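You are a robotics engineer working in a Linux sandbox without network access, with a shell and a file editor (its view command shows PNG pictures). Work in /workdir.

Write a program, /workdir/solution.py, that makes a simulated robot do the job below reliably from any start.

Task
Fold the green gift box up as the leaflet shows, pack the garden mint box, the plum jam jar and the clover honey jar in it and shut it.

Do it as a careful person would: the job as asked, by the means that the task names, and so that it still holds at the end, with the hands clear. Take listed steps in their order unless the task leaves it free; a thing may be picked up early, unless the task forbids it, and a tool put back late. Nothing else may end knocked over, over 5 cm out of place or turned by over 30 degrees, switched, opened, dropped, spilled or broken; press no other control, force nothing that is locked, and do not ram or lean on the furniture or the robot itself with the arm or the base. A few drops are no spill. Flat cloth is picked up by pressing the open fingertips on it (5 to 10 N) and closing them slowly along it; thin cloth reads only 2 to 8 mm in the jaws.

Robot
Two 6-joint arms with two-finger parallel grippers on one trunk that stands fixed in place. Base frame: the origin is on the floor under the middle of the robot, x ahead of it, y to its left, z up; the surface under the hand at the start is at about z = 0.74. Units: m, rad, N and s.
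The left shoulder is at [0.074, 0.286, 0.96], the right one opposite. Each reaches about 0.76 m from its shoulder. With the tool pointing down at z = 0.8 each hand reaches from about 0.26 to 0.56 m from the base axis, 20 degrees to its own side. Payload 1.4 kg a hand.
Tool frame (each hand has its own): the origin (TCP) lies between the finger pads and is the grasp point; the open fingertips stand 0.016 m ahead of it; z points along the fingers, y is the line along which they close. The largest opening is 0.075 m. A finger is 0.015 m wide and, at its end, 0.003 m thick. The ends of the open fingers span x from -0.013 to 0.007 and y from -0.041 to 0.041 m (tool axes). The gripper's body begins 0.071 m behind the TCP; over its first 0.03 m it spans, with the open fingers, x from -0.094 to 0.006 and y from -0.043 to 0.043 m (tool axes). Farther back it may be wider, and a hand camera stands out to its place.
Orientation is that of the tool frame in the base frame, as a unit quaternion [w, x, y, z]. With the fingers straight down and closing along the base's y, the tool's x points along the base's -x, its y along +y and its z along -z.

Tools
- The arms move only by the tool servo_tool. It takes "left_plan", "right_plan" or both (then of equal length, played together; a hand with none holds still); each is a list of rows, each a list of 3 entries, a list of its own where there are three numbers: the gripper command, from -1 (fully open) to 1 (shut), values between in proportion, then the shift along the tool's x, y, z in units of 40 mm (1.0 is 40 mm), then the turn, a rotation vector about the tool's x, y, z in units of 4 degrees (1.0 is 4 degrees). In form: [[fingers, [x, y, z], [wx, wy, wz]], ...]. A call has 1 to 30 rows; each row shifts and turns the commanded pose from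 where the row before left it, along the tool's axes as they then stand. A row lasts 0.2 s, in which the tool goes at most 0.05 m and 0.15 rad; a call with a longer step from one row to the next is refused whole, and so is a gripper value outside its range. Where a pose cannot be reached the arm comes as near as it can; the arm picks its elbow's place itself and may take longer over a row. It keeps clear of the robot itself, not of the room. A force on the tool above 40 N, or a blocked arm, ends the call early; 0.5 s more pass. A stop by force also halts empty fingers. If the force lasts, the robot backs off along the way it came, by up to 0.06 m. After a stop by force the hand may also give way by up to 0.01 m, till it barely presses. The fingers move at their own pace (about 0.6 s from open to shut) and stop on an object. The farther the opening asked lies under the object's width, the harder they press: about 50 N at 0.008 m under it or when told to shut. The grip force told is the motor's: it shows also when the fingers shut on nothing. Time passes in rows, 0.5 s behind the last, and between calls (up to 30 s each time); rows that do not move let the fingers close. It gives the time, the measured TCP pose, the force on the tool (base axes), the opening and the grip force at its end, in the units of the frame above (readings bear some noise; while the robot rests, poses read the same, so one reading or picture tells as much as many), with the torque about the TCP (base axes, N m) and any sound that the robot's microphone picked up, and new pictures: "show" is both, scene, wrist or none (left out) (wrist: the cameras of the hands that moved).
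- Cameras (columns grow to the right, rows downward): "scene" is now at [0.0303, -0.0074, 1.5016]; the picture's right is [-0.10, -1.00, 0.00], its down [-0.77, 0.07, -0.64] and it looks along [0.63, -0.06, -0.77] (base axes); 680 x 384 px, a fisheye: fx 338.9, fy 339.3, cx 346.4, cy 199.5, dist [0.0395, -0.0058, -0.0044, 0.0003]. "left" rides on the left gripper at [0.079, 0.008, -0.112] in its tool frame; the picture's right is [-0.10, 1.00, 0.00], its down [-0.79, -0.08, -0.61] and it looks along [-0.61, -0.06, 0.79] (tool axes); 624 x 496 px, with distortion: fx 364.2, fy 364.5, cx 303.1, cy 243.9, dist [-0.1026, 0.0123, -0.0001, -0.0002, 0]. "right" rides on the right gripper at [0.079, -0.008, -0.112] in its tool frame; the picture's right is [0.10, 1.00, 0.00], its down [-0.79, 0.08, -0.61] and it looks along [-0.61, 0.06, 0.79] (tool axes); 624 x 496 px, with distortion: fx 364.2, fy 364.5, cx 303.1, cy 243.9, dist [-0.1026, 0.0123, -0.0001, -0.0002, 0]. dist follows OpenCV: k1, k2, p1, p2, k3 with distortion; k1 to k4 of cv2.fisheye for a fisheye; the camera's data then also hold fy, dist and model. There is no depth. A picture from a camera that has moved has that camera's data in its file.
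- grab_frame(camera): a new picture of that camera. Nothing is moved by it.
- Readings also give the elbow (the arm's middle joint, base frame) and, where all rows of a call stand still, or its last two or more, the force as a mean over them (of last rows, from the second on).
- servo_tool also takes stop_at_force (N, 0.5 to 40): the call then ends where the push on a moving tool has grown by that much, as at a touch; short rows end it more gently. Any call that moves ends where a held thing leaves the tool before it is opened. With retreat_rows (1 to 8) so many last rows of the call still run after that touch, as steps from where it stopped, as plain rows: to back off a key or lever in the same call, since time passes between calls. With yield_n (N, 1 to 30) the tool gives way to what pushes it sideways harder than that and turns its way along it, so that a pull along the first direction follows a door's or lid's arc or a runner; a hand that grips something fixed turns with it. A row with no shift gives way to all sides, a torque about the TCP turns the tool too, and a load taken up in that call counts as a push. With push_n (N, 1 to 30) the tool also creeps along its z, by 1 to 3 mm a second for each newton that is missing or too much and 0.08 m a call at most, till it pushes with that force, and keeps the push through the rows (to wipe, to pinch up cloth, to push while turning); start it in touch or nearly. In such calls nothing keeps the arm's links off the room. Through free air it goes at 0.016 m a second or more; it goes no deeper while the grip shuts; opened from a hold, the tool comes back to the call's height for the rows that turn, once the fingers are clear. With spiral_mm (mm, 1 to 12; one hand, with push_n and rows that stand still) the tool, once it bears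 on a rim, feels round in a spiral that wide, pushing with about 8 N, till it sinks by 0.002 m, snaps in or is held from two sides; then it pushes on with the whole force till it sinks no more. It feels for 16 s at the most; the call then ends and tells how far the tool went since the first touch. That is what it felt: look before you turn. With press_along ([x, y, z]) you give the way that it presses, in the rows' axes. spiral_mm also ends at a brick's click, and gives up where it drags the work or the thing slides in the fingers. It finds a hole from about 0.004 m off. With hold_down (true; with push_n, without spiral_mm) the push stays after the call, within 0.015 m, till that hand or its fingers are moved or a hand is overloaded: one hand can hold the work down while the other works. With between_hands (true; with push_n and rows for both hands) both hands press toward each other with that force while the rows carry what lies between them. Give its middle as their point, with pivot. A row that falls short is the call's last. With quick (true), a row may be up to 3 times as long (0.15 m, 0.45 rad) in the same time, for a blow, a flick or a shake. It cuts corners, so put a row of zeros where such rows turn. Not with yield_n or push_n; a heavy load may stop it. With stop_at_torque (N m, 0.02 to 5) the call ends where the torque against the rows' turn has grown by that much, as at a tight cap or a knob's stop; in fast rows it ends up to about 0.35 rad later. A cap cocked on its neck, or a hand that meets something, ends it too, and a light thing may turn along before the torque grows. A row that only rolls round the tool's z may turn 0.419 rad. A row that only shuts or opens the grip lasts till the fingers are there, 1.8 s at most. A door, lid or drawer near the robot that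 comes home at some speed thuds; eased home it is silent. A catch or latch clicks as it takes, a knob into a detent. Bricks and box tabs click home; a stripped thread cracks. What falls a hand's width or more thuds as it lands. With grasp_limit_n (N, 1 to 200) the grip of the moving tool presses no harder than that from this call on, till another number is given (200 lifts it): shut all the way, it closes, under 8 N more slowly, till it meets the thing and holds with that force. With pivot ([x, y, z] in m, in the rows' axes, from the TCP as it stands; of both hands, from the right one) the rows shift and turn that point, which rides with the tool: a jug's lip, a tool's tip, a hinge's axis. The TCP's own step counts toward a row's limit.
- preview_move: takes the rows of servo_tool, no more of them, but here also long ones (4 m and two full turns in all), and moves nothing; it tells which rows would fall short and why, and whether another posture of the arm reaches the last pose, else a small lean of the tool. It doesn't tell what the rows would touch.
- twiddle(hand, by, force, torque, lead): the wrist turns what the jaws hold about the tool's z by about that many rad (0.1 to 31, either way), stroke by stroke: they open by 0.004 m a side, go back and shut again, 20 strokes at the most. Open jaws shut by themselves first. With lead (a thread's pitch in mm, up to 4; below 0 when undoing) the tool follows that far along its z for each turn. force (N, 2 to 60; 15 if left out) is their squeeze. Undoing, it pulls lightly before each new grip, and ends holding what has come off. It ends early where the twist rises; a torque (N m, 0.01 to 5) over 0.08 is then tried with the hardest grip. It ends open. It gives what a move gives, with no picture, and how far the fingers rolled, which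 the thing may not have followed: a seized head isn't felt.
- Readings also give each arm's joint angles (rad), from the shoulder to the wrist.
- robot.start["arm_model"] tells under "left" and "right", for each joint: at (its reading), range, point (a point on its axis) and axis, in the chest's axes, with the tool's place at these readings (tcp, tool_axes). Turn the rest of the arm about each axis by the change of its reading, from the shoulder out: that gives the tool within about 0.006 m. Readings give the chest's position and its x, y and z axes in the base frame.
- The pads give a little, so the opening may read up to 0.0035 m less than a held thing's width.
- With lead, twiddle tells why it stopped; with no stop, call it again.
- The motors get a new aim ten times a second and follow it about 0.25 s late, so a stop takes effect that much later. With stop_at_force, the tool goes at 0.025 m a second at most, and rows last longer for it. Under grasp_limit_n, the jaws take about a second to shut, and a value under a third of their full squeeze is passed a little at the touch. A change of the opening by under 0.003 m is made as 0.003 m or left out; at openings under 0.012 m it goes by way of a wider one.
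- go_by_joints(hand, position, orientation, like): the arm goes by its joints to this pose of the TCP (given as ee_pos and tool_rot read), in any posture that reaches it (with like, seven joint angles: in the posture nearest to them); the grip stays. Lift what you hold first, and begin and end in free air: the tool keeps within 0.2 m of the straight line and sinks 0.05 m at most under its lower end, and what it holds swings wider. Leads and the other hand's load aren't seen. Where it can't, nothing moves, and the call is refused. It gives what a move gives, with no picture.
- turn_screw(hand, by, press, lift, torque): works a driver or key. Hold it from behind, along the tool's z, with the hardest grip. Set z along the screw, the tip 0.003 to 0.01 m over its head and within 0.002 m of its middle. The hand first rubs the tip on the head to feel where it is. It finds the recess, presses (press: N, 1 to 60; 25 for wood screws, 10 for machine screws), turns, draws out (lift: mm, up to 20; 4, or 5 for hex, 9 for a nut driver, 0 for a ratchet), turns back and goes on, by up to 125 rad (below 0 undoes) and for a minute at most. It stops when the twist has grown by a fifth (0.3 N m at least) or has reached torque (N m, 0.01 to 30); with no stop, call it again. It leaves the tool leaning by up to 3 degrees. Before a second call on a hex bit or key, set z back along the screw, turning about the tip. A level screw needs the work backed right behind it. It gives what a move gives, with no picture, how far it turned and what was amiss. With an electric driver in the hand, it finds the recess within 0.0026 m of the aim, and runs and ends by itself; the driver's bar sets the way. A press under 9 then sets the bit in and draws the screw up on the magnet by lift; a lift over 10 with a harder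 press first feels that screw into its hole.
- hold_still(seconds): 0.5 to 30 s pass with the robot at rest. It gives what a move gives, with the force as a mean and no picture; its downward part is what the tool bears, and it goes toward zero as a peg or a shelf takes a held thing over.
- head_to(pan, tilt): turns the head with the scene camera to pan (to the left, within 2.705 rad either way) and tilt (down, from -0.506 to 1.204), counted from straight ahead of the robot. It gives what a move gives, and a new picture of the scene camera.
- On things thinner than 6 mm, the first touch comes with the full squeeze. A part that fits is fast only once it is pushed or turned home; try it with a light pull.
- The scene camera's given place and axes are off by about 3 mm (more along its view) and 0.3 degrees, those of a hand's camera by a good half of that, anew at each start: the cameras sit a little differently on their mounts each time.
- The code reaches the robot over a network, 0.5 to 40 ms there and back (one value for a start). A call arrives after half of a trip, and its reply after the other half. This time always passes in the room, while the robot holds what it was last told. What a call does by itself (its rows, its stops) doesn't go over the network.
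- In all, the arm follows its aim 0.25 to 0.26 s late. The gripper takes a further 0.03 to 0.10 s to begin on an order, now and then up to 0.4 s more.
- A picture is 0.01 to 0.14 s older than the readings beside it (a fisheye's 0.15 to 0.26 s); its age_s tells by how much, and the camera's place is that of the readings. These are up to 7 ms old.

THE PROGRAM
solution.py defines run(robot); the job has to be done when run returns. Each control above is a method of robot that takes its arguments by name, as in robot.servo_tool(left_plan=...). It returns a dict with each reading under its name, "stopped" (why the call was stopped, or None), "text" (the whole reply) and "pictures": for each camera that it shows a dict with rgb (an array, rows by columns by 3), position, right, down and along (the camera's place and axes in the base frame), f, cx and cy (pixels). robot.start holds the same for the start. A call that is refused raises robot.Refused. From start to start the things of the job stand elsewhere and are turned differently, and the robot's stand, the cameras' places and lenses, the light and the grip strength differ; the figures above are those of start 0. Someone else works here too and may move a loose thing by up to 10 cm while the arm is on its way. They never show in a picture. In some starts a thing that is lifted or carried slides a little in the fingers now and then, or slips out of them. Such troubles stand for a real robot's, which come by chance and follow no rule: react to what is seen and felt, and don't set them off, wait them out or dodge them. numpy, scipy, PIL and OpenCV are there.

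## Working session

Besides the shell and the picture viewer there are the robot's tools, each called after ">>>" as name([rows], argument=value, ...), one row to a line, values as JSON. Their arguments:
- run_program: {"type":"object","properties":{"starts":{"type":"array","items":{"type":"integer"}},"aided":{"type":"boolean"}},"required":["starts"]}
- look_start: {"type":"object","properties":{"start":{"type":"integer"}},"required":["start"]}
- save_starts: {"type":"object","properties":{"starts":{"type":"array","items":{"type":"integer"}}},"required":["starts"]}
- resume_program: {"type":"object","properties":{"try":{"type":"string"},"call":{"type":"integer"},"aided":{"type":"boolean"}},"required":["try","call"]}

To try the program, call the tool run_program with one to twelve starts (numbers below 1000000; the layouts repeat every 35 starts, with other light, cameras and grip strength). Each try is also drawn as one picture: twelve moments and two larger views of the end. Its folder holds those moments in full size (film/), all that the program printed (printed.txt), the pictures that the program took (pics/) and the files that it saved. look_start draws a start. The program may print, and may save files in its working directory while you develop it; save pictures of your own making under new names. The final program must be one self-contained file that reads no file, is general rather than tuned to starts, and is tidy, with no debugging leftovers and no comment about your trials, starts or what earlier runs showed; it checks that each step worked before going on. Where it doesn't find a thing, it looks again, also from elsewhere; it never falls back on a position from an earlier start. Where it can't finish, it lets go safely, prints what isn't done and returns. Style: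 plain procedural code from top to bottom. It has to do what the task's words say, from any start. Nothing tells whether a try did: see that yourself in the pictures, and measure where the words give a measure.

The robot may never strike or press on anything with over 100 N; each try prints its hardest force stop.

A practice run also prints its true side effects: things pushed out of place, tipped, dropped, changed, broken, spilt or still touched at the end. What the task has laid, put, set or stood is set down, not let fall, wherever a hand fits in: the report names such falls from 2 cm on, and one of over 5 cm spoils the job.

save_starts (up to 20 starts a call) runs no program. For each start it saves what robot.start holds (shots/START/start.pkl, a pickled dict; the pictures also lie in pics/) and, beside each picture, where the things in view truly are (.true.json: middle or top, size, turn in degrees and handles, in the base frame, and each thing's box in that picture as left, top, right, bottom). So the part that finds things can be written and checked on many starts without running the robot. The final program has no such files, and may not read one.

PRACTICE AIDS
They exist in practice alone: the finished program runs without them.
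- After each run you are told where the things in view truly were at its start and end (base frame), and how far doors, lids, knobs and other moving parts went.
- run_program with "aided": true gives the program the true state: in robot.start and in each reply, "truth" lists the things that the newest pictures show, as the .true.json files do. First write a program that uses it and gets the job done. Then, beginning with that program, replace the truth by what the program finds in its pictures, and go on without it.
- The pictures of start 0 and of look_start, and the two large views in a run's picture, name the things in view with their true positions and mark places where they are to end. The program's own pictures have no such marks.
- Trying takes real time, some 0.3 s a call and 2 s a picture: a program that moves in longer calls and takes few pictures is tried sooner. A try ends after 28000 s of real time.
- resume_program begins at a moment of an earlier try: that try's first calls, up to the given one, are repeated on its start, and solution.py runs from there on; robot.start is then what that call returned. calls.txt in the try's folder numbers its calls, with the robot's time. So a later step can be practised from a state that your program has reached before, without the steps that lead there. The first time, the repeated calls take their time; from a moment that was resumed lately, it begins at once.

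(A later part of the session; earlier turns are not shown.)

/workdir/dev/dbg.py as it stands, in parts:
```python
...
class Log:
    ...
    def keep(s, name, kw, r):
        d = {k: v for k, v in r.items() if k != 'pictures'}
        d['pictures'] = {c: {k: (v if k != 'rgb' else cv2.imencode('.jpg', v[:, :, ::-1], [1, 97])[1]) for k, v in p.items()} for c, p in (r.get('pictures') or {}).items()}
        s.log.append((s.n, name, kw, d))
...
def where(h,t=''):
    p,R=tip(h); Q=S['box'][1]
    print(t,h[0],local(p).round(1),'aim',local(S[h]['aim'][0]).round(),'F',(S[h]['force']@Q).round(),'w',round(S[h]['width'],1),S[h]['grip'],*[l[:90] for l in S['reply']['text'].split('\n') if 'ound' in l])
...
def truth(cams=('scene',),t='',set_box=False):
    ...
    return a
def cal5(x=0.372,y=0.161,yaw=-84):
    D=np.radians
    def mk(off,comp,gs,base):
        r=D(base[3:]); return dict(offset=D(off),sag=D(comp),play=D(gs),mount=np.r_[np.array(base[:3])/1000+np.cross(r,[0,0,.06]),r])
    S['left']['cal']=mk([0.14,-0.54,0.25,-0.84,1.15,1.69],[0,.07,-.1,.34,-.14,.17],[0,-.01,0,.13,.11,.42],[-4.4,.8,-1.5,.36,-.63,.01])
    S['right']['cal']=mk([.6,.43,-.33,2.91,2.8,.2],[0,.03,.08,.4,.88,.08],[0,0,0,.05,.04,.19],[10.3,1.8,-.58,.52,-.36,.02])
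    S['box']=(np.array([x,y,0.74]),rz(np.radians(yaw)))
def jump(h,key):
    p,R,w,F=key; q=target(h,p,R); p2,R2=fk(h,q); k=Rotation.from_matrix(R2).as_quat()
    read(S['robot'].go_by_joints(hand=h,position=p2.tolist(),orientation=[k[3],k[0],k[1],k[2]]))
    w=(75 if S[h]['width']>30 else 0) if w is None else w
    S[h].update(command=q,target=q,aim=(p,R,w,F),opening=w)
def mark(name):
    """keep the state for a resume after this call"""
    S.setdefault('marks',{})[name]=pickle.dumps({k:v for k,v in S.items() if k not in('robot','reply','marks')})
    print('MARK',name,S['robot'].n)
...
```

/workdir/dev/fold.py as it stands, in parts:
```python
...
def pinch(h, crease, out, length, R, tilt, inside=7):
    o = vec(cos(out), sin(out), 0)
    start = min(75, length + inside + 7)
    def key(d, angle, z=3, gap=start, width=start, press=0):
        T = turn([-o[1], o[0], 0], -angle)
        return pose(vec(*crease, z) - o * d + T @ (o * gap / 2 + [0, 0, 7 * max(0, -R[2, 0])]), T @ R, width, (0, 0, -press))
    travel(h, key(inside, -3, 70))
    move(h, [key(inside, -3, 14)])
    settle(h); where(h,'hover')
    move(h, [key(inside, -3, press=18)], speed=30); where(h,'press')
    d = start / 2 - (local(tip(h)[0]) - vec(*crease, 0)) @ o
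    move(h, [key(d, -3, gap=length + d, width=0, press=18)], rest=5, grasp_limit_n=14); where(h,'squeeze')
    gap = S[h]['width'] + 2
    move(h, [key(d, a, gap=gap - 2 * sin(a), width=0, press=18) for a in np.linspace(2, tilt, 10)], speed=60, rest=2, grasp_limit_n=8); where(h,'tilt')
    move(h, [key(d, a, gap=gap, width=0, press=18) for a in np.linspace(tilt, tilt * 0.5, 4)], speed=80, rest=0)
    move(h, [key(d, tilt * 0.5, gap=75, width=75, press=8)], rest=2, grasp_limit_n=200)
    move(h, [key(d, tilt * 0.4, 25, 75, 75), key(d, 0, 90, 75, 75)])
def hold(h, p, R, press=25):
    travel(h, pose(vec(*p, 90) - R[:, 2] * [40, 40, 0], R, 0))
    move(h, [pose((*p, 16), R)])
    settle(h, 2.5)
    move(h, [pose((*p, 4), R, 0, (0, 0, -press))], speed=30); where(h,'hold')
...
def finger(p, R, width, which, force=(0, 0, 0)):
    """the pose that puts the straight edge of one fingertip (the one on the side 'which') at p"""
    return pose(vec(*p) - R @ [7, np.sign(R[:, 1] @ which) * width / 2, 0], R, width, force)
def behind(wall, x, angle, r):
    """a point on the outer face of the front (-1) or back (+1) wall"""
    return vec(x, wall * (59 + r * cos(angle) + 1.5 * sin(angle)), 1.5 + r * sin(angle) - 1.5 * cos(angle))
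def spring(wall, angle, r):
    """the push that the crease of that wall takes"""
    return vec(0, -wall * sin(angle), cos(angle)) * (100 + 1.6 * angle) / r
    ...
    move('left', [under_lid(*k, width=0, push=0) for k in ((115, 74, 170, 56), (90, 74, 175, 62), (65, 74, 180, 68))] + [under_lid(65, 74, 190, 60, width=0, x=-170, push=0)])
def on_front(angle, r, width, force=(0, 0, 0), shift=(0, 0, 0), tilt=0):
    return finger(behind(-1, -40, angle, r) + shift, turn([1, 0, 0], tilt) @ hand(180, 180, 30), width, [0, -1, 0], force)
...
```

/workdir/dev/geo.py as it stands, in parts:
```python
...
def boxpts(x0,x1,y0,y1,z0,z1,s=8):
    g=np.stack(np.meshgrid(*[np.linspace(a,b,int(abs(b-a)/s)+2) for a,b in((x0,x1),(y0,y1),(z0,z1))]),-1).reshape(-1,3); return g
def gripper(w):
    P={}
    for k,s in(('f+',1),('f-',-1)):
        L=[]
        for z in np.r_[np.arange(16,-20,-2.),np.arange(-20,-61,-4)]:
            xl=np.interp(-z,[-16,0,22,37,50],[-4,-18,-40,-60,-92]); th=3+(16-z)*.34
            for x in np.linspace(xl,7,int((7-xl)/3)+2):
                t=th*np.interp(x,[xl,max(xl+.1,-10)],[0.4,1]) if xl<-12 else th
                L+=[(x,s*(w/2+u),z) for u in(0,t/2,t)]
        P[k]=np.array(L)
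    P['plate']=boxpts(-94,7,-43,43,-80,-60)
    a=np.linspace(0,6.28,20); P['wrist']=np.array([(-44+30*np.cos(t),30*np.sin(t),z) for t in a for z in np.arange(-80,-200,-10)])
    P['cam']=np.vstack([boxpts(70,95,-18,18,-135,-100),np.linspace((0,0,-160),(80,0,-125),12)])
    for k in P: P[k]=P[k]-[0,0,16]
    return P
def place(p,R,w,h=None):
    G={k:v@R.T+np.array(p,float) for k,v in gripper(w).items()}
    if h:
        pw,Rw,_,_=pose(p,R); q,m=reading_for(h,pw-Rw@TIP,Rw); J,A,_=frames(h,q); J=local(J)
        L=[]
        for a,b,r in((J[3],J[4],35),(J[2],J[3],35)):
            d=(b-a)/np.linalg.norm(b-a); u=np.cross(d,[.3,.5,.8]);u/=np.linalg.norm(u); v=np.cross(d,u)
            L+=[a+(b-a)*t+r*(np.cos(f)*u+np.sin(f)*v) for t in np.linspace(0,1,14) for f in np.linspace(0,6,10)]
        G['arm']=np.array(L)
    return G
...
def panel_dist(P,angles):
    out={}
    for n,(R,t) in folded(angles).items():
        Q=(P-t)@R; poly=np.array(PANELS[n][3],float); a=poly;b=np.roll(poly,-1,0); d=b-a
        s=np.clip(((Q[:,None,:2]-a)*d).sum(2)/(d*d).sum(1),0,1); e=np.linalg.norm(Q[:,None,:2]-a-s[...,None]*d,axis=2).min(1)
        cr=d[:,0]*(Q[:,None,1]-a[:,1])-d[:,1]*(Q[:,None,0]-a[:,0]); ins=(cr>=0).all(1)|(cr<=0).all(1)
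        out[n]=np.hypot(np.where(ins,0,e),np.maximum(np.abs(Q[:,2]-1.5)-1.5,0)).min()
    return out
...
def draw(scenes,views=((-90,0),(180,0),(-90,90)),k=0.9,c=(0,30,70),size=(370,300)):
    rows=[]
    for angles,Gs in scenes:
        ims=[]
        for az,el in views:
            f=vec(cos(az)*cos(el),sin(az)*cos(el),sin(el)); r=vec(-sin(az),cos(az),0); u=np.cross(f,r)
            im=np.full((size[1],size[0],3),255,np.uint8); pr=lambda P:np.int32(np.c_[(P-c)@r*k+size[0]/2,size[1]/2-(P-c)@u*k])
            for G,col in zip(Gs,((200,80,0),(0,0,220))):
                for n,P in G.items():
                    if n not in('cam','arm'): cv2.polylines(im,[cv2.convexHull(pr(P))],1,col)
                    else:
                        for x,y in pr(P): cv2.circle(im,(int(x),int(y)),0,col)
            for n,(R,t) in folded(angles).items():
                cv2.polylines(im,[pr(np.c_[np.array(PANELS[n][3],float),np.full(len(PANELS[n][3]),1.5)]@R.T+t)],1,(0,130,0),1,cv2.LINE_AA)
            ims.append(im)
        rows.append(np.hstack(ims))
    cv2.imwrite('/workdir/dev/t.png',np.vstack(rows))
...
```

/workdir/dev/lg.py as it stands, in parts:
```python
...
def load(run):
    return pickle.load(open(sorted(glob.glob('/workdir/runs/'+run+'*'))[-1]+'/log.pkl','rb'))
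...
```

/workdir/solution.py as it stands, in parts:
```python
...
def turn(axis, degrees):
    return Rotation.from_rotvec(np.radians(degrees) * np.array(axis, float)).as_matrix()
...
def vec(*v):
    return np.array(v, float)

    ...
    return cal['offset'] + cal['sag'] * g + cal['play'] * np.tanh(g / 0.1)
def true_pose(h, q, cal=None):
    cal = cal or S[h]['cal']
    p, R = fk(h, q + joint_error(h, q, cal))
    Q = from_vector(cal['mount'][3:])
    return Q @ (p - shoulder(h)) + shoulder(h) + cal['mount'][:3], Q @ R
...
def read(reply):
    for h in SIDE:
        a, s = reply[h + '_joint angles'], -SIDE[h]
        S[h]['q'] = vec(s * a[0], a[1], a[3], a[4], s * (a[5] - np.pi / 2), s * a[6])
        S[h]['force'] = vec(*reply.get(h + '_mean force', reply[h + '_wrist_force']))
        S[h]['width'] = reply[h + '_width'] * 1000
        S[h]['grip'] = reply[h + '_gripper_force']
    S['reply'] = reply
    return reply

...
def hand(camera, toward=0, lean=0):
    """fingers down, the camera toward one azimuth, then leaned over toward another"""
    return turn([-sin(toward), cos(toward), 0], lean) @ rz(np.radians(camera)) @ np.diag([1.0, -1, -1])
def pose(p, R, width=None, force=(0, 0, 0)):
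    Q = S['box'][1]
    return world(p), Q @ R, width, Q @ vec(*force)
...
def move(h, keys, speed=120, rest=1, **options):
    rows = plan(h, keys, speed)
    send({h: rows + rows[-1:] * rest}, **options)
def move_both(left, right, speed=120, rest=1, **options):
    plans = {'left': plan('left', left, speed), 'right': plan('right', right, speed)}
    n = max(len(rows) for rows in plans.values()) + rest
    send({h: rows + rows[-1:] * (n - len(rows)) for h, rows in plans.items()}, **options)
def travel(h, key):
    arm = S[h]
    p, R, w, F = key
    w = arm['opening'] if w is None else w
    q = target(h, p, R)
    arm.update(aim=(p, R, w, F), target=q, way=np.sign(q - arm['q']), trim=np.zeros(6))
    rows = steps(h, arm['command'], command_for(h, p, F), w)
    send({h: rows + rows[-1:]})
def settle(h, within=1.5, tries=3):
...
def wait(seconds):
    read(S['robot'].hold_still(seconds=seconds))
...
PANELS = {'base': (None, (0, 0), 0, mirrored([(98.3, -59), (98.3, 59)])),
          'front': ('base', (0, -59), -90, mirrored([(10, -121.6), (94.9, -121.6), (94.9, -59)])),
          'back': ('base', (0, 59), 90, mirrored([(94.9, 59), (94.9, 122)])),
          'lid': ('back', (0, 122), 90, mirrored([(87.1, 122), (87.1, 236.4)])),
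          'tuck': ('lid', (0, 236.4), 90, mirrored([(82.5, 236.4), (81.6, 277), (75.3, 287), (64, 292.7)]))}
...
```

View /workdir/dev/t.jpg

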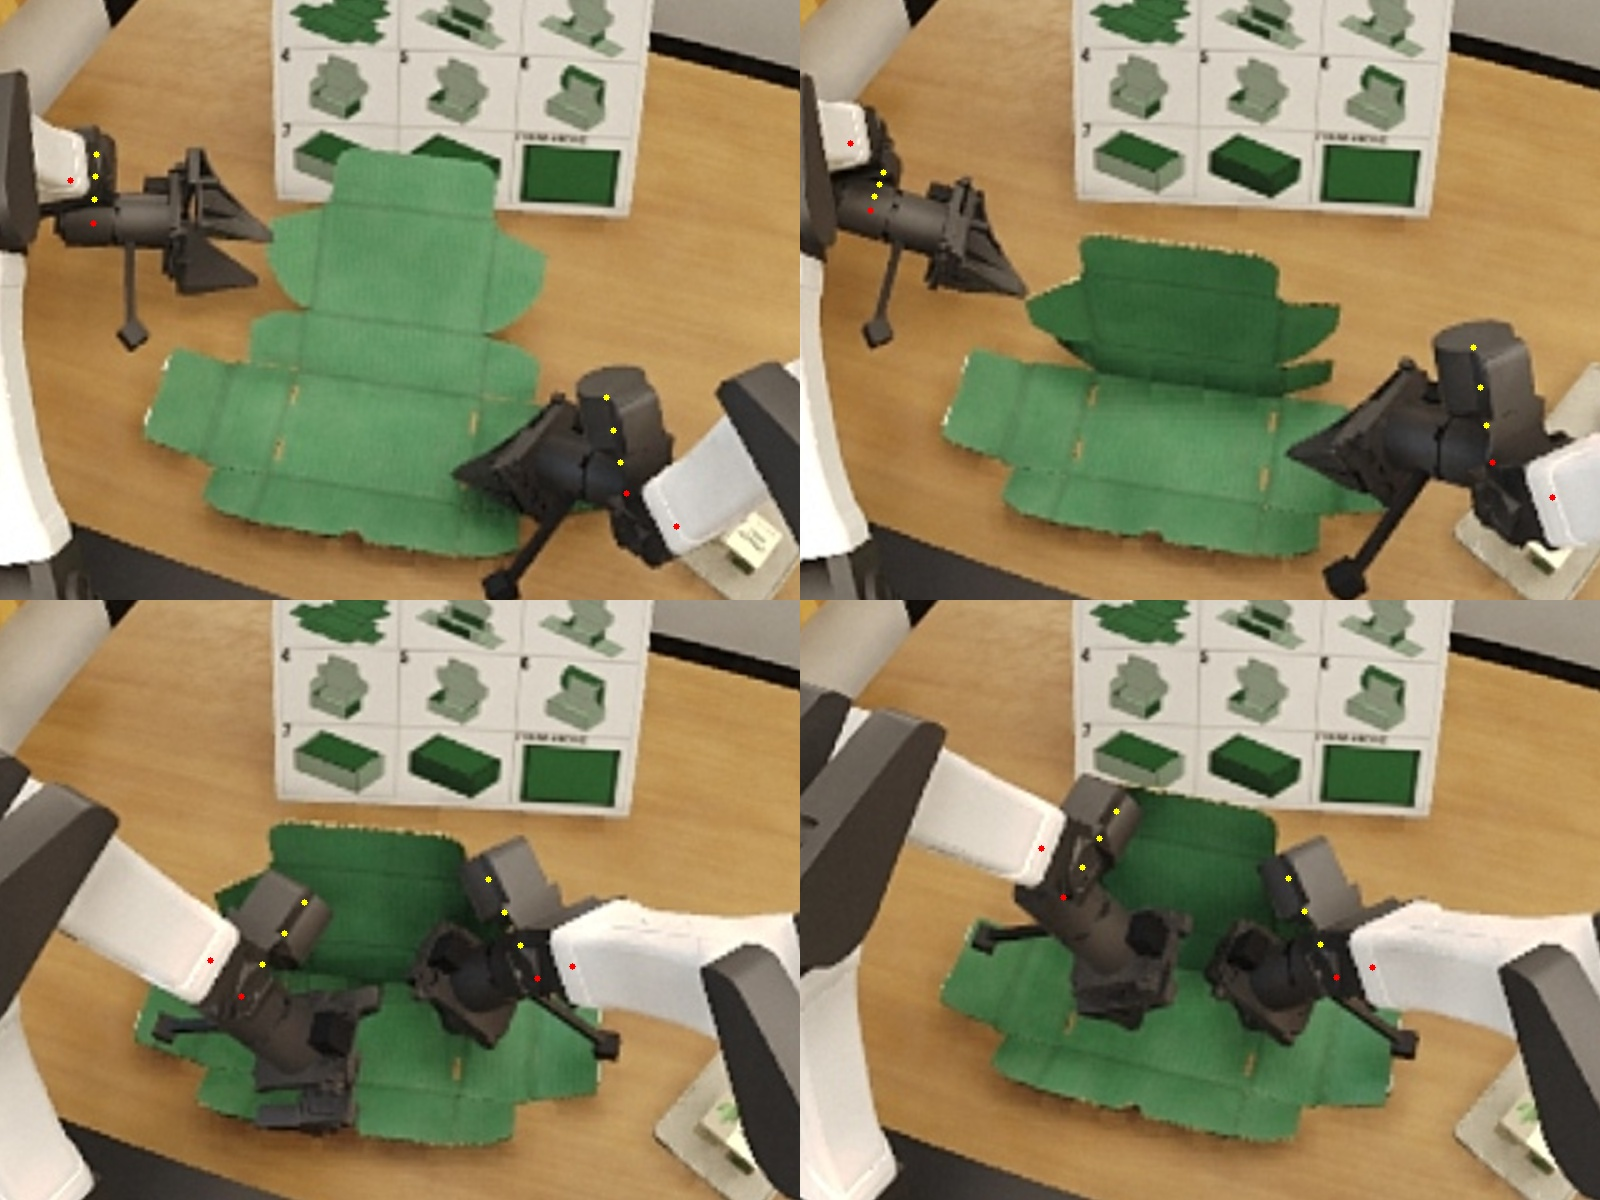

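```bash
cd /workdir/dev && python3 - <<'EOF'
s=open('geo.py').read()
s=s.replace("""    P['plate']=boxpts(-94,7,-43,43,-80,-60)""","""    P['plate']=np.vstack([boxpts(-94,7,-43,43,-80,-60),boxpts(-80,0,-w/2-27,w/2+27,-68,-58,12)])""")
s=s.replace("def gripper(w):\n","import functools\ndef gripper(w): return gripper_(int(round(max(w,0)/4)*4))\n@functools.cache\ndef gripper_(w):\n")
s=s.replace("for a,b,r in((J[3],J[4],35),(J[2],J[3],35)):","A=A@S['box'][1]\n        for a,b,r in((J[3],J[4],33),(J[2],J[3],33),(J[4]-A[4]*35,J[4]-A[4]*100,33)):")
s=s.replace("G['arm']=np.array(L)","G['arm']=np.array(L[:280]); G['motor']=np.array(L[280:])")
s=s.replace("n not in('cam','arm')","n not in('cam','arm')")
open('geo.py','w').write(s)
s=open('dbg.py').read()
s=s.replace("def cal5(","def expect(**a):\n    A=S.setdefault('expect',{})\n    for k,v in a.items():\n        k=k.replace('_',' ')\n        for n in ([k] if k in PANELS else [n for n in PANELS if n.endswith(k)]): A[n]=v\ndef cal5(")
open('dbg.py','w').write(s)
EOF
cat > chk.py <<'EOF'
# dry run of an experiment against an ideal robot
import sys,numpy as np
src=open('/workdir/solution.py').read(); G={}; exec(src,G)
import pickle,geo
S=G['S']; hits={}; last={}
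def note(k,d):
    fr=sys._getframe(); names=[]
    while fr:
        if fr.f_code.co_filename=='<string>' and fr.f_code.co_name not in('plan','move','send','run','target','settle','move_both'): names.append('%s:%d'%(fr.f_code.co_name,fr.f_lineno) if not names else fr.f_code.co_name)
        fr=fr.f_back
    w='<'.join(names[:2])+'#%d'%S['robot'].n; h=hits.setdefault(w,{}); h[k]=min(h.get(k,999),d)
def parts(h,q):
    p,R=G['true_pose'](h,q); Q=S['box'][1]; geo.S.update(box=S['box']); geo.S[h]['cal']=S[h]['cal']
    return geo.place(G['local'](p+R@G['TIP']),Q.T@R,S[h]['opening'],h)
def check(h,q):
    if 'box' not in S: return
    P=last[h]=parts(h,q); o='left' if h=='right' else 'right'
    for k,X in P.items():
        if k[0]!='f':
            if X[:,2].min()<8: note(h[0]+'.'+k+'/table',X[:,2].min())
            for n,d in geo.panel_dist(X[::2],S.get('expect',{})).items():
                if d<6: note(h[0]+'.'+k+'/'+n,d)
        W=S['box'][0]+X@S['box'][1].T/1000
        if k!='arm' and W[np.abs(W[:,1])<.45,0].min(initial=1)<0.185: note(h[0]+'.'+k+'/BODY',W[:,0].min()*1000)
    if o in last:
        d=geo.cKDTree(np.vstack(list(P.values()))[::3]).query(np.vstack(list(last[o].values()))[::3])[0].min()
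        if d<22: note('hands',d)
st=G['steps']; cnt=[0]
def steps(h,q0,q1,w):
    r=st(h,q0,q1,w); cnt[0]+=1
    if len(r)>2:
        for q,_ in r[::2]: check(h,q)
    elif cnt[0]%2: check(h,S[h]['target'])
    return r
G['steps']=steps
class Fake:
    Refused=Exception
    def __init__(s,st):
        s.start=dict(pickle.load(open(f'/workdir/shots/{st}/start.pkl','rb'))); s.start['pictures']={}; s.d=dict(s.start); s.t=0
    def put(s,h,q):
        k=-G['SIDE'][h]; s.d[h+'_joint angles']=[k*q[0],q[1],0,q[2],q[3],k*q[4]+np.pi/2,k*q[5]]; check(h,q)
    def go_by_joints(s,hand,position,orientation):
        o=orientation; q,m=G['ik'](hand,np.array(position),G['Rotation'].from_quat([*o[1:],o[0]]).as_matrix()); s.put(hand,q); s.t+=1.2
        return dict(s.d)
    def servo_tool(s,**k):
        for h in('left','right'):
            if h+'_plan' in k: s.put(h,S[h]['target']); n=len(k[h+'_plan']); s.d[h+'_width']=max(S[h]['opening'],0)/1000 or (0.062 if k.get('grasp_limit_n',200)<50 else 0)
        s.t+=n*.2+.5
        return dict(s.d)
    def __getattr__(s,n): return lambda **k:dict(s.d)
r=Fake(5); G['run'](r); print('sim time',round(r.t))
for w,h in hits.items(): print(w,', '.join('%s %.0f'%kv for kv in h.items()))
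L=[l for l in open('out.txt') if 'UNREACH' in l or 'Error' in l or 'File' in l]
print(''.join(L[::max(1,len(L)//8)]),end='')
EOF
python3 - <<'EOF'
s=open('/workdir/dev/fold.py').read()
i=s.index('def on_front')
s=s[:i]+'''def on_front(angle, r, width, lean, force=(0, 0, 0), shift=(0, 0, 0)):
    return finger(behind(-1, -40, angle, r) + shift, turn([1, 0, 0], lean) @ hand(180, 180, 28), width, [0, -1, 0], force)
def brace(h, force):
    p, R, w, F = S[h]['aim']
    move(h, [(p, R, w, S['box'][1] @ vec(*force))], rest=0)
def overfold_front(top):
    travel('left', pose((-170, -60, 130), hand(200, 200, 30), 60))
    travel('left', on_front(21, 62.6, 60, 0, shift=(0, -12, 60)))
    move('left', [on_front(21, 62.6, 60, 0, shift=(0, -12, -17))]); settle('left'); where('left','down')
    brace('right', (0, -4, -28))
    move('left', [on_front(21, 62.6, 60, 0, (0, 4, 0), (0, 0, -17))], speed=40); where('left','push'); truth(('scene','left'))
    move('left', [on_front(a, 62.6, 60, lean, (0, 5, 0.5), (0, 0, -17)) for a, lean in ((35, 2), (50, 6), (65, 12))], speed=50); where('left','65'); truth(('scene','left'))
    move('left', [on_front(a, 48, 50, lean, spring(-1, a, 48)) for a, lean in ((80, 16), (100, 22), (120, 26), (135, 28), (top, 28))], speed=70)
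    settle('left', 2, 3); where('left'); truth(('scene','right'))
    wait(10)
    brace('right', (0, 0, -25))
    move('left', [on_front(a, 50, 50, lean) for a, lean in ((120, 26), (95, 20), (70, 12))] + [on_front(70, 50, 50, 10, shift=(0, 0, 50))])
'''
open('/workdir/dev/fold.py','w').write(s)
EOF
cat > e17.py <<'EOF'
def main(robot):
    expect(back=90,front=21,inner=22,back_ear=-28,left_wing=22,right_wing=-20)
    truth(set_box=True)
    hold('right',(64,12),hand(-18,-18,38))
    overfold_front(143); truth(('scene','left'),set_box=True)
    mark('f')
EOF
time ./mk e17.py 026 b
```

```text
sim time 21
travel:190<hold#1 r.plate/tuck 5
f:329<travel#2 r.plate/tuck 5
hold:264<main#2 r.plate/lid 0, r.plate/tuck 3
f:329<hold#3 r.plate/lid 0
hold:266<main#3 r.plate/lid 0
f:329<hold#4 r.plate/lid 0
brace:301<overfold_front#7 r.plate/lid 0
f:329<brace#8 r.plate/lid 0
f:329<brace#19 r.plate/lid 0
resume 026_start5 83
real	0m1.500s
user	0m1.699s
sys	0m0.082s
```

```bash
cd /workdir/dev && sed -i "s/not in('plan','move',/not in('f','plan','move',/; s/w='<'.join(names\[:2\])+'#%d'%S\['robot'\].n/w='<'.join(names[:2])/" chk.py && sed -i 's/hand(-18,-18,38)/hand(0,-15,36)/' e17.py && ./mk e17.py 026 b
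```

```text
sim time 22
overfold_front:307<main hands 20
overfold_front:308<main hands 20
resume 026_start5 83
```

>>> resume_program(try="026_start5", call=83, aided=true)

```text
start 5: the program ran to its end; ended at 181 s after 29 calls; force stops 0; side effects: gift box is still touched; picture: runs/027_start5/film.png
truly, at the start (base frame, m): green gift box middle [0.359, 0.138, 0.741], turned -82.0 degrees; garden mint box middle [0.359, -0.195, 0.758], turned 62.0 degrees; green gift box inside top [0.363, 0.138, 0.743], turned -82.0 degrees; plum jam jar middle [0.505, -0.274, 0.764], turned 62.0 degrees; clover honey jar middle [0.432, -0.234, 0.764], turned 62.0 degrees; green gift box front wall middle [0.27, 0.125, 0.741], turned to 0.0 degrees (shut 90.0, open 0.0); green gift box right front ear middle [0.288, 0.005, 0.741], turned to -0.0 degrees (shut 90.0, open 0.0); green gift box right outer wall middle [0.378, 0.009, 0.741], turned to -0.0 degrees (shut 90.0, open 0.0); green gift box right wall top middle [0.383, -0.026, 0.741], turned to 0.0 degrees (shut 90.0, open 0.0); green gift box back wall middle [0.449, 0.151, 0.741], turned to -0.0 degrees (shut 90.0, open 0.0); preserves tray middle [0.43, -0.233, 0.745], turned 62.0 degrees; green gift box right back ear middle [0.465, 0.03, 0.741], turned to 0.0 degrees (shut 90.0, open 0.0); green gift box right inner wall middle [0.388, -0.06, 0.741], turned to 0.0 degrees (shut 90.0, open 0.0); green gift box left front ear middle [0.253, 0.245, 0.741], turned to -0.0 degrees (shut 90.0, open 0.0); green gift box left outer wall middle [0.34, 0.266, 0.741], turned to -0.0 degrees (shut 90.0, open 0.0); green gift box left back ear middle [0.43, 0.27, 0.741], turned to 0.0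 degrees (shut 90.0, open 0.0)
truly, at the end (base frame, m): green gift box middle [0.383, 0.173, 0.741], turned -90.0 degrees; garden mint box middle [0.359, -0.195, 0.758], turned 62.0 degrees; green gift box inside top [0.387, 0.173, 0.743], turned -90.0 degrees; green gift box right outer wall middle [0.383, 0.043, 0.742], turned to 0.0 degrees (shut 90.0, open 0.0); green gift box right back ear middle [0.455, 0.055, 0.771], turned to -28.3 degrees (shut 90.0, open 0.0); green gift box right wall top middle [0.383, 0.008, 0.742], turned to 0.1 degrees (shut 90.0, open 0.0); green gift box back wall middle [0.443, 0.173, 0.773], turned to 88.0 degrees (shut 90.0, open 0.0); green gift box right front ear middle [0.295, 0.052, 0.75], turned to 0.7 degrees (shut 90.0, open 0.0); green gift box front wall middle [0.294, 0.173, 0.75], turned to 16.2 degrees (shut 90.0, open 0.0); green gift box right inner wall middle [0.383, -0.024, 0.753], turned to 21.6 degrees (shut 90.0, open 0.0); green gift box right lid wing middle [0.454, 0.064, 0.862], turned to -19.8 degrees (shut 90.0, open 0.0); green gift box lid middle [0.446, 0.173, 0.862], turned to 0.0 degrees (shut 90.0, open 0.0); green gift box left front ear middle [0.295, 0.295, 0.75], turned to 0.0 degrees (shut 90.0, open 0.0); green gift box left lid wing middle [0.438, 0.282, 0.863], turned to 21.9 degrees (shut 90.0, open 0.0); green gift box tuck flap middle [0.449, 0.173, 0.947], turned to 0.1 degrees (shut 90.0, open 0.0); green gift box left outer wall middle [0.383, 0.303, 0.742], turned to 0.1 degrees (shut 90.0, open 0.0)
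truly, parts that move: green gift box front wall turns from 90 (shut) to 0 (open) degrees: 0 at the start, 0 to 50.6 on the way, 16.2 at the end; green gift box right front ear turns from 90 (shut) to 0 (open) degrees: -0 at the start, -0 to 0.7 on the way, 0.7 at the end; green gift box right outer wall turns from 90 (shut) to 0 (open) degrees: -0 at the start, -0.1 to 0.8 on the way, 0 at the end; green gift box right wall top turns from 90 (shut) to 0 (open) degrees: 0 at the start, -0.5 to 0.7 on the way, 0.1 at the end; green gift box back wall turns from 90 (shut) to 0 (open) degrees: -0 at the start, -0 to 154 on the way, 88 at the end; green gift box right back ear turns from 90 (shut) to 0 (open) degrees: 0 at the start, -55.2 to 0 on the way, -28.3 at the end; green gift box right inner wall turns from 90 (shut) to 0 (open) degrees: 0 at the start, 0 to 53 on the way, 21.6 at the end; green gift box left front ear turns from 90 (shut) to 0 (open) degrees: -0 at the start, -0 to -0 on the way, 0 at the end
```

```bash
cd /workdir/dev && ./pr 027; CROP=160,80,300 python3 sh.py 027 scene,left,right 4 0.5
```

```text
== /workdir/runs/027_start5
 T #1 ([0.37, 0.167, 0.741], -83.0, 0) lbe=-28 liw=22 llw=22 rbe=-28 rfe=1 riw=22 rlw=-20
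hold r [71.7 3.2 -7.6] aim [64. 12. 4.] F [5. -3. 31.] w 0.0 41.7
down l [-34.5 -100.4 9.1] aim [-34. -100. 9.] F [1. 1. -0.] w 60.0 0.1
push l [-33.8 -89.8 10.3] aim [-34. -88. 9.] F [1. -4. 1.] w 60.2 1.9
 T #16 ([0.37, 0.168, 0.741], -82.0, 0) B=89 F=11 rbe=-28 rfe=1 riw=22 rlw=-20
65 l [-39.3 -67.7 47.6] aim [-34. -58. 50.] F [-1. -2. -0.] w 60.2 2.5
 T #19 ([0.375, 0.17, 0.741], -85.0, 0) B=88 F=41 rbe=-28 rfe=1 riw=22 rlw=-20
 l [-34.5 -0.7 46.2] aim [-34. -1. 46.] F [1. 3. -2.] w 49.6 0.1
 T #24 ([0.383, 0.173, 0.741], -90.0, 0) B=88 F=16 llw=22 rbe=-28 rfe=1 riw=22 rlw=-20
 T #29 ([0.383, 0.173, 0.741], -90.0, 0) B=88 F=16 llw=22 rbe=-28 rfe=1 riw=22 rlw=-20
MARK f 29
```

View /workdir/dev/t.jpg

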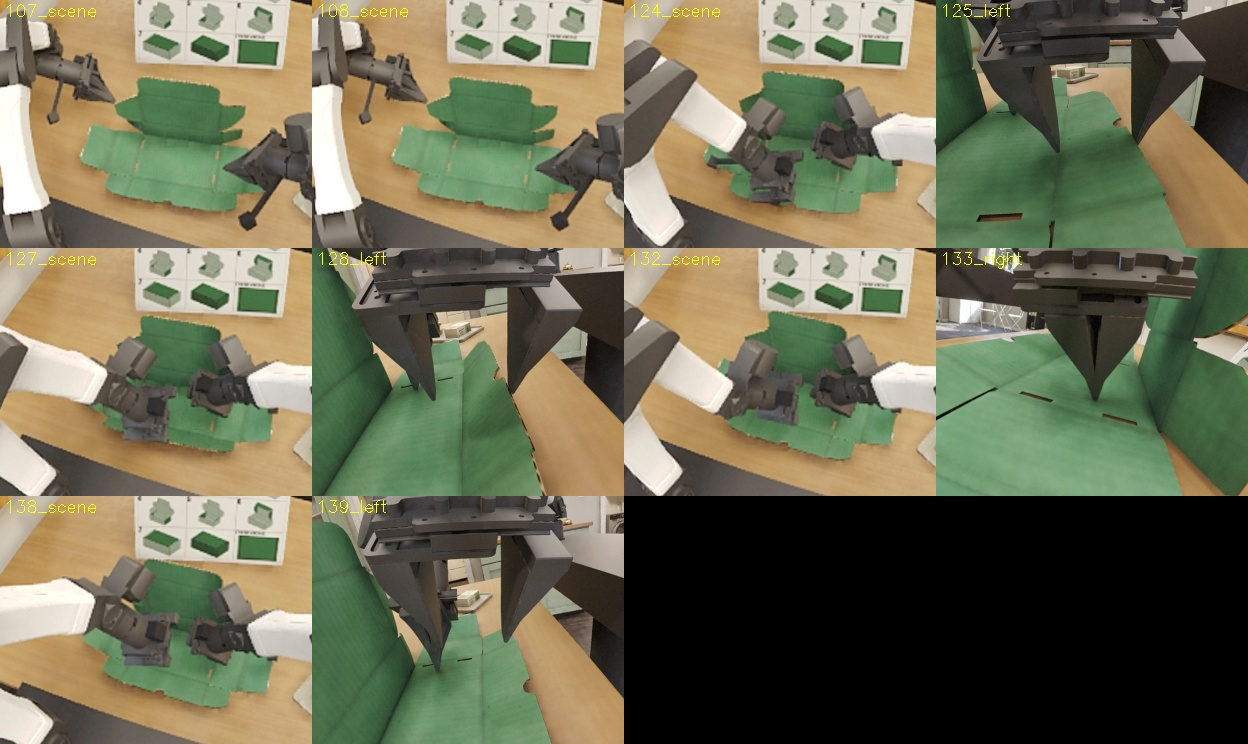

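```bash
cd /workdir/dev && python3 - <<'EOF'
s=open('/workdir/dev/fold.py').read()
i=s.index('def overfold_front')
s=s[:i]+'''def overfold_front(top):
    travel('left', pose((-170, -60, 130), hand(200, 200, 30), 75))
    travel('left', on_front(21, 62.6, 75, 4, shift=(0, -7, 60)))
    move('left', [on_front(21, 62.6, 75, 4, shift=(0, -7, -17))]); settle('left'); where('left','down')
    brace('right', (0, -3, -30))
    move('left', [on_front(21, 62.6, 75, 4, (0, 4, 0), (0, 0, -17))], speed=40); where('left','push'); truth(('scene','left'))
    move('left', [on_front(a, 62.6, 75, lean, (0, 4, 1), (0, 0, -17)) for a, lean in ((35, 6), (50, 9), (65, 13))], speed=50); where('left','65'); truth(('scene','left'))
    move('left', [on_front(80, 62.6, 60, 16, (0, 4, 1), (0, 0, -16))], speed=50); where('left','80'); truth(('scene','left'))
    move('left', [on_front(a, 49, 45, lean, spring(-1, a, 49)) for a, lean in ((100, 22), (120, 26), (135, 28), (top, 28))], speed=70)
    settle('left', 2, 3); where('left'); truth(('scene','right'))
    wait(10)
    brace('right', (0, 0, -25))
    move('left', [on_front(a, 50, 50, lean) for a, lean in ((120, 26), (95, 20), (70, 12))] + [on_front(70, 50, 50, 10, shift=(0, 0, 50))])
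'''
open('/workdir/dev/fold.py','w').write(s)
EOF
./mk e17.py 026 b
```

```text
sim time 22
overfold_front:305<main hands 19
brace:301<overfold_front hands 19
overfold_front:307<main hands 16
overfold_front:308<main hands 21
resume 026_start5 83
```

>>> resume_program(try="026_start5", call=83, aided=true)

```text
start 5: the program ran to its end; ended at 181 s after 31 calls; force stops 0; side effects: gift box is still touched; picture: runs/028_start5/film.png
truly, at the start (base frame, m): green gift box middle [0.359, 0.138, 0.741], turned -82.0 degrees; garden mint box middle [0.359, -0.195, 0.758], turned 62.0 degrees; green gift box inside top [0.363, 0.138, 0.743], turned -82.0 degrees; plum jam jar middle [0.505, -0.274, 0.764], turned 62.0 degrees; clover honey jar middle [0.432, -0.234, 0.764], turned 62.0 degrees; green gift box front wall middle [0.27, 0.125, 0.741], turned to 0.0 degrees (shut 90.0, open 0.0); green gift box right front ear middle [0.288, 0.005, 0.741], turned to -0.0 degrees (shut 90.0, open 0.0); green gift box right outer wall middle [0.378, 0.009, 0.741], turned to -0.0 degrees (shut 90.0, open 0.0); green gift box right wall top middle [0.383, -0.026, 0.741], turned to 0.0 degrees (shut 90.0, open 0.0); green gift box back wall middle [0.449, 0.151, 0.741], turned to -0.0 degrees (shut 90.0, open 0.0); preserves tray middle [0.43, -0.233, 0.745], turned 62.0 degrees; green gift box right back ear middle [0.465, 0.03, 0.741], turned to 0.0 degrees (shut 90.0, open 0.0); green gift box right inner wall middle [0.388, -0.06, 0.741], turned to 0.0 degrees (shut 90.0, open 0.0); green gift box left front ear middle [0.253, 0.245, 0.741], turned to -0.0 degrees (shut 90.0, open 0.0); green gift box left outer wall middle [0.34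, 0.266, 0.741], turned to -0.0 degrees (shut 90.0, open 0.0); green gift box left back ear middle [0.43, 0.27, 0.741], turned to 0.0 degrees (shut 90.0, open 0.0)
truly, at the end (base frame, m): green gift box middle [0.393, 0.176, 0.741], turned -95.0 degrees; garden mint box middle [0.359, -0.195, 0.758], turned 62.0 degrees; green gift box inside top [0.397, 0.176, 0.743], turned -95.0 degrees; green gift box right outer wall middle [0.381, 0.047, 0.742], turned to 0.2 degrees (shut 90.0, open 0.0); green gift box right back ear middle [0.455, 0.052, 0.771], turned to -28.3 degrees (shut 90.0, open 0.0); green gift box right wall top middle [0.378, 0.012, 0.742], turned to 0.1 degrees (shut 90.0, open 0.0); green gift box back wall middle [0.453, 0.171, 0.773], turned to 88.1 degrees (shut 90.0, open 0.0); green gift box front wall middle [0.31, 0.183, 0.762], turned to 40.7 degrees (shut 90.0, open 0.0); green gift box right front ear middle [0.301, 0.063, 0.761], turned to 0.7 degrees (shut 90.0, open 0.0); green gift box right inner wall middle [0.376, -0.02, 0.753], turned to 21.6 degrees (shut 90.0, open 0.0); green gift box right lid wing middle [0.454, 0.062, 0.862], turned to -19.8 degrees (shut 90.0, open 0.0); green gift box lid middle [0.455, 0.171, 0.862], turned to 0.0 degrees (shut 90.0, open 0.0); green gift box left front ear middle [0.322, 0.304, 0.761], turned to 0.0 degrees (shut 90.0, open 0.0); green gift box left lid wing middle [0.456, 0.28, 0.863], turned to 21.9 degrees (shut 90.0, open 0.0); green gift box tuck flap middle [0.458, 0.171, 0.947], turned to 0.1 degrees (shut 90.0, open 0.0); green gift box left outer wall middle [0.404, 0.306, 0.742], turned to 0.1 degrees (shut 90.0, open 0.0)
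truly, parts that move: green gift box front wall turns from 90 (shut) to 0 (open) degrees: 0 at the start, 0 to 73.7 on the way, 40.7 at the end; green gift box right front ear turns from 90 (shut) to 0 (open) degrees: -0 at the start, -0 to 0.7 on the way, 0.7 at the end; green gift box right outer wall turns from 90 (shut) to 0 (open) degrees: -0 at the start, -0 to 0.2 on the way, 0.2 at the end; green gift box right wall top turns from 90 (shut) to 0 (open) degrees: 0 at the start, 0 to 0.1 on the way, 0.1 at the end; green gift box back wall turns from 90 (shut) to 0 (open) degrees: -0 at the start, -0 to 92 on the way, 88.1 at the end; green gift box right back ear turns from 90 (shut) to 0 (open) degrees: 0 at the start, -28.3 to 0 on the way, -28.3 at the end; green gift box right inner wall turns from 90 (shut) to 0 (open) degrees: 0 at the start, 0 to 21.6 on the way, 21.6 at the end; green gift box left front ear turns from 90 (shut) to 0 (open) degrees: -0 at the start, -0 to -0 on the way, 0 at the end
```

```bash
cd /workdir/dev && ./pr 028; CROP=160,80,300 python3 sh.py 028 scene,left,right 4 0.5 110 200
```

```text
== /workdir/runs/028_start5
 T #1 ([0.37, 0.167, 0.741], -83.0, 0) F=21 lbe=-28 liw=22 llw=22 rbe=-28 rfe=1 riw=22 rlw=-20
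hold r [71.3 2. -7.1] aim [64. 12. 4.] F [4. -4. 31.] w 0.0 41.7
down l [-33.9 -86.4 11.4] aim [-34. -88. 11.] F [0. 3. -1.] w 75.0 0.0
push l [-34.2 -79.3 12.3] aim [-34. -81. 11.] F [1. -6. 1.] w 75.0 0.3
 T #14 ([0.37, 0.168, 0.741], -82.0, 0) B=89 F=21 rbe=-28 rfe=1 riw=22 rlw=-20
65 l [-35.7 -52.1 51.3] aim [-34. -51. 52.] F [1. -3. -4.] w 75.0 0.1
 T #17 ([0.371, 0.168, 0.741], -83.0, 0) B=89 F=57 llw=22 rbe=-28 rfe=1 riw=22 rlw=-20
80 l [-36.4 -45.6 57.4] aim [-34. -43. 58.] F [2. -1. -4.] w 60.2 2.1
 T #20 ([0.372, 0.169, 0.741], -83.0, 0) B=89 F=70 llw=22 rbe=-28 rfe=1 riw=22 rlw=-20
 l [-48.7 -18.1 31.2] aim [-34. -2. 46.] F [-3. -1. -8.] w 45.6 3.1
 T #26 ([0.388, 0.175, 0.742], -93.0, 0) B=88 F=74 lbe=-28 rbe=-28 rfe=1 riw=22 rlw=-20
 T #31 ([0.393, 0.176, 0.741], -95.0, 0) B=88 F=41 llw=22 rbe=-28 rfe=1 riw=22 rlw=-20
MARK f 31
```

View /workdir/dev/t.jpg

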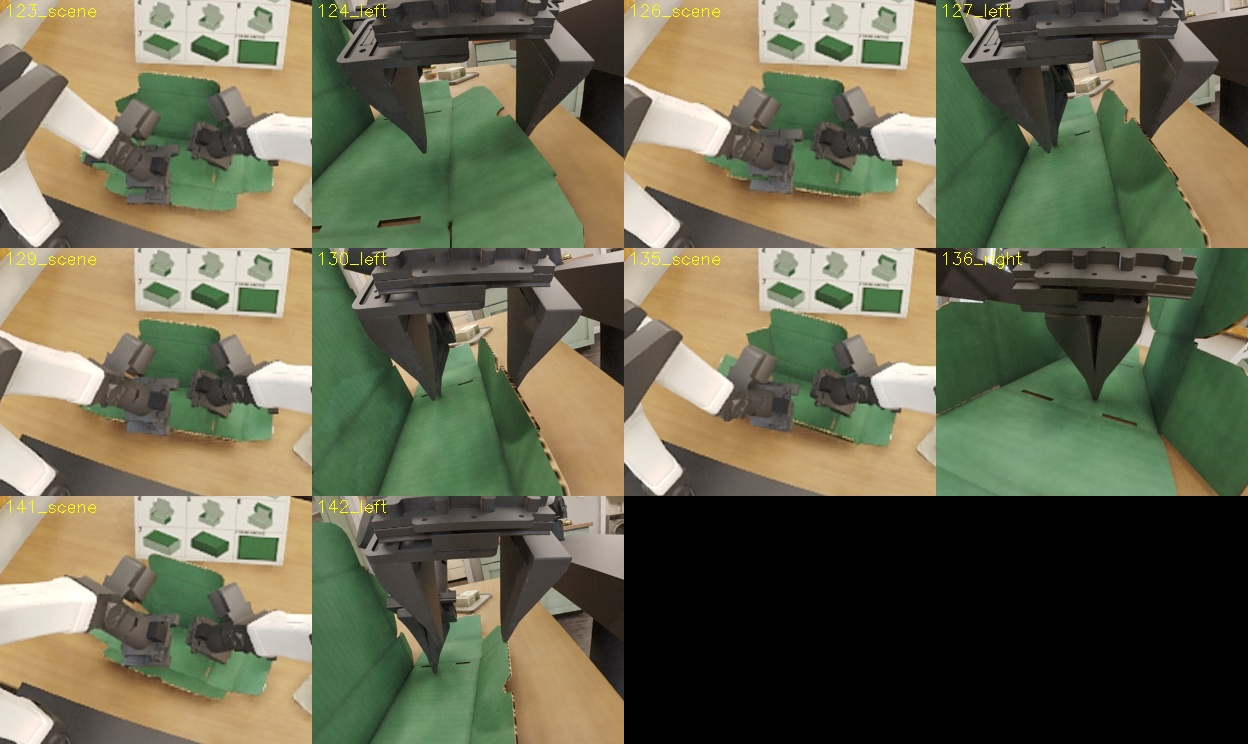

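```bash
cd /workdir/dev && python3 - <<'EOF'
s=open('/workdir/dev/fold.py').read()
s=s.replace("finger(behind(-1, -40, angle, r) + shift, turn([1, 0, 0], lean) @ hand(180, 180, 28)","finger(behind(-1, -52, angle, r) + shift, turn([1, 0, 0], lean) @ hand(180, 180, 38)")
s=s.replace("(0, 4, 1), (0, 0, -17)) for a, lean in ((35, 6), (50, 9), (65, 13))","(0, 3.5, 1.5), (0, 0, -d)) for a, lean, d in ((35, 6, 17), (50, 9, 16), (65, 13, 14))")
s=s.replace("on_front(80, 62.6, 60, 16, (0, 4, 1), (0, 0, -16))","on_front(85, 62.6, 60, 17, (0, 4, 1), (0, 0, -10))")
s=s.replace("on_front(a, 49, 45, lean, spring(-1, a, 49))","on_front(a, 54, 45, lean, spring(-1, a, 54))")
open('/workdir/dev/fold.py','w').write(s)
EOF
sed -i 's/hold(.right.,(64,12),hand(0,-15,36))/hold("right",(26,12),hand(0,-8,43))/' e17.py; ./mk e17.py 026 b
```

```text
sim time 22
hold:264<main r.motor/tuck 3
hold:266<main r.motor/tuck 3
brace:301<overfold_front r.motor/tuck 3
resume 026_start5 83
```

```bash
cd /workdir/dev && sed -i 's/hold("right",(26,12),hand(0,-8,43))/hold("right",(26,24),hand(0,-12,43))/' e17.py; ./mk e17.py 026 b
```

```text
sim time 22
hold:264<main r.plate/lid 3, r.plate/right wing 3, r.motor/tuck 4
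hold:266<main r.plate/lid 3, r.plate/right wing 3, r.motor/tuck 3, r.plate/back 3
brace:301<overfold_front r.plate/back 3, r.plate/lid 3, r.plate/right wing 3, r.motor/tuck 3
resume 026_start5 83
```

>>> resume_program(try="026_start5", call=83, aided=true)

```text
start 5: the program ran to its end; ended at 148 s after 4 calls; force stops 0; side effects: gift box flap is still touched; picture: runs/029_start5/film.png
truly, at the start (base frame, m): green gift box middle [0.359, 0.138, 0.741], turned -82.0 degrees; garden mint box middle [0.359, -0.195, 0.758], turned 62.0 degrees; green gift box inside top [0.363, 0.138, 0.743], turned -82.0 degrees; plum jam jar middle [0.505, -0.274, 0.764], turned 62.0 degrees; clover honey jar middle [0.432, -0.234, 0.764], turned 62.0 degrees; green gift box front wall middle [0.27, 0.125, 0.741], turned to 0.0 degrees (shut 90.0, open 0.0); green gift box right front ear middle [0.288, 0.005, 0.741], turned to -0.0 degrees (shut 90.0, open 0.0); green gift box right outer wall middle [0.378, 0.009, 0.741], turned to -0.0 degrees (shut 90.0, open 0.0); green gift box right wall top middle [0.383, -0.026, 0.741], turned to 0.0 degrees (shut 90.0, open 0.0); green gift box back wall middle [0.449, 0.151, 0.741], turned to -0.0 degrees (shut 90.0, open 0.0); preserves tray middle [0.43, -0.233, 0.745], turned 62.0 degrees; green gift box right back ear middle [0.465, 0.03, 0.741], turned to 0.0 degrees (shut 90.0, open 0.0); green gift box right inner wall middle [0.388, -0.06, 0.741], turned to 0.0 degrees (shut 90.0, open 0.0); green gift box left front ear middle [0.253, 0.245, 0.741], turned to -0.0 degrees (shut 90.0, open 0.0); green gift box left outer wall middle [0.34, 0.266, 0.741], turned to -0.0 degrees (shut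 90.0, open 0.0); green gift box left back ear middle [0.43, 0.27, 0.741], turned to 0.0 degrees (shut 90.0, open 0.0)
truly, at the end (base frame, m): green gift box middle [0.371, 0.181, 0.741], turned -80.0 degrees; garden mint box middle [0.359, -0.195, 0.758], turned 62.0 degrees; green gift box inside top [0.374, 0.182, 0.743], turned -80.0 degrees; plum jam jar middle [0.505, -0.274, 0.764], turned 62.0 degrees; green gift box back wall middle [0.429, 0.192, 0.773], turned to 89.4 degrees (shut 90.0, open 0.0); green gift box left back ear middle [0.42, 0.31, 0.772], turned to -28.3 degrees (shut 90.0, open 0.0); green gift box right back ear middle [0.462, 0.078, 0.772], turned to -28.3 degrees (shut 90.0, open 0.0); green gift box lid middle [0.43, 0.192, 0.862], turned to 0.2 degrees (shut 90.0, open 0.0); green gift box left lid wing middle [0.402, 0.297, 0.863], turned to 22.0 degrees (shut 90.0, open 0.0); green gift box right lid wing middle [0.457, 0.086, 0.863], turned to -19.8 degrees (shut 90.0, open 0.0); green gift box right outer wall middle [0.394, 0.053, 0.742], turned to 0.0 degrees (shut 90.0, open 0.0); green gift box left inner wall middle [0.336, 0.375, 0.753], turned to 22.0 degrees (shut 90.0, open 0.0); green gift box left wall top middle [0.341, 0.343, 0.742], turned to -0.5 degrees (shut 90.0, open 0.0); green gift box left outer wall middle [0.347, 0.309, 0.742], turned to 0.1 degrees (shut 90.0, open 0.0); green gift box right wall top middle [0.4, 0.019, 0.742], turned to 0.1 degrees (shut 90.0, open 0.0); green gift box front wall middle [0.284, 0.166, 0.753], turned to 21.1 degrees (shut 90.0, open 0.0)
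truly, parts that move: green gift box front wall turns from 90 (shut) to 0 (open) degrees: 0 at the start, 0 to 21.1 on the way, 21.1 at the end; green gift box right front ear turns from 90 (shut) to 0 (open) degrees: -0 at the start, -0 to 0.7 on the way, 0.7 at the end; green gift box right outer wall turns from 90 (shut) to 0 (open) degrees: -0 at the start, -0 to 0.1 on the way, 0 at the end; green gift box right wall top turns from 90 (shut) to 0 (open) degrees: 0 at the start, 0 to 0.1 on the way, 0.1 at the end; green gift box back wall turns from 90 (shut) to 0 (open) degrees: -0 at the start, -0 to 91.2 on the way, 89.4 at the end; green gift box right back ear turns from 90 (shut) to 0 (open) degrees: 0 at the start, -28.3 to 0 on the way, -28.3 at the end; green gift box right inner wall turns from 90 (shut) to 0 (open) degrees: 0 at the start, 0 to 21.6 on the way, 21.6 at the end; green gift box left front ear turns from 90 (shut) to 0 (open) degrees: -0 at the start, -0 to -0 on the way, -0 at the end
Traceback (most recent call last):
  File "solution.py", line 375, in run
    try: main(robot)
         ~~~~^^^^^^^
  File "solution.py", line 382, in main
    hold("right",(26,24),hand(0,-12,43))
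    ~~~~^^^^^^^^^^^^^^^^^^^^^^^^^^^^^^^^
  File "solution.py", line 265, in hold
    settle(h, 2.5)
    ~~~~~~^^^^^^^^
  File "solution.py", line 202, in settle
    send({h: rows + rows[-1:]})
    ~~~~^^^^^^^^^^^^^^^^^^^^^^^
  File "solution.py", line 133, in send
    raise RuntimeError(str(reply['stopped']) + ' '.join(l for l in reply['text'].split('\n') if 'reach' in l))
RuntimeError: stopped in row 2 (right hand): the arm was blocked (forearm on something outside); the commanded pose is now the measured one
```

```bash
cd /workdir/dev && ./pr 029; CROP=160,80,300 python3 sh.py 029 scene,left,right 4 0.5 110 200
```

```text
== /workdir/runs/029_start5
 T #1 ([0.37, 0.167, 0.741], -83.0, 0) F=21 lbe=-28 liw=22 llw=22 rbe=-28 rfe=1 riw=22 rlw=-20
Traceback (most recent call last):
 File "solution.py", line 375, in run
 try: main(robot)
 ~~~~^^^^^^^
 File "solution.py", line 382, in main
 hold("right",(26,24),hand(0,-12,43))
 ~~~~^^^^^^^^^^^^^^^^^^^^^^^^^^^^^^^^
 File "solution.py", line 265, in hold
 settle(h, 2.5)
 ~~~~~~^^^^^^^^
 File "solution.py", line 202, in settle
 send({h: rows + rows[-1:]})
 ~~~~^^^^^^^^^^^^^^^^^^^^^^^
 File "solution.py", line 133, in send
 raise RuntimeError(str(reply['stopped']) + ' '.join(l for l in reply['text'].split('\n') if 'reach' in l))
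RuntimeError: stopped in row 2 (right hand): the arm was blocked (forearm on something outside); the commanded pose is now the measured oneTraceback (most recent call last):
  File "/workdir/dev/sh.py", line 20, in <module>
    cv2.imwrite('/workdir/dev/t.jpg',np.vstack([np.hstack(ims[i:i+n]) for i in range(0,len(ims),n)]))
                                     ~~~~~~~~~^^^^^^^^^^^^^^^^^^^^^^^^^^^^^^^^^^^^^^^^^^^^^^^^^^^^^^
    return _nx.concatenate(arrs, 0, dtype=dtype, casting=casting)
           ~~~~~~~~~~~~~~~^^^^^^^^^^^^^^^^^^^^^^^^^^^^^^^^^^^^^^^
ValueError: need at least one array to concatenate
```

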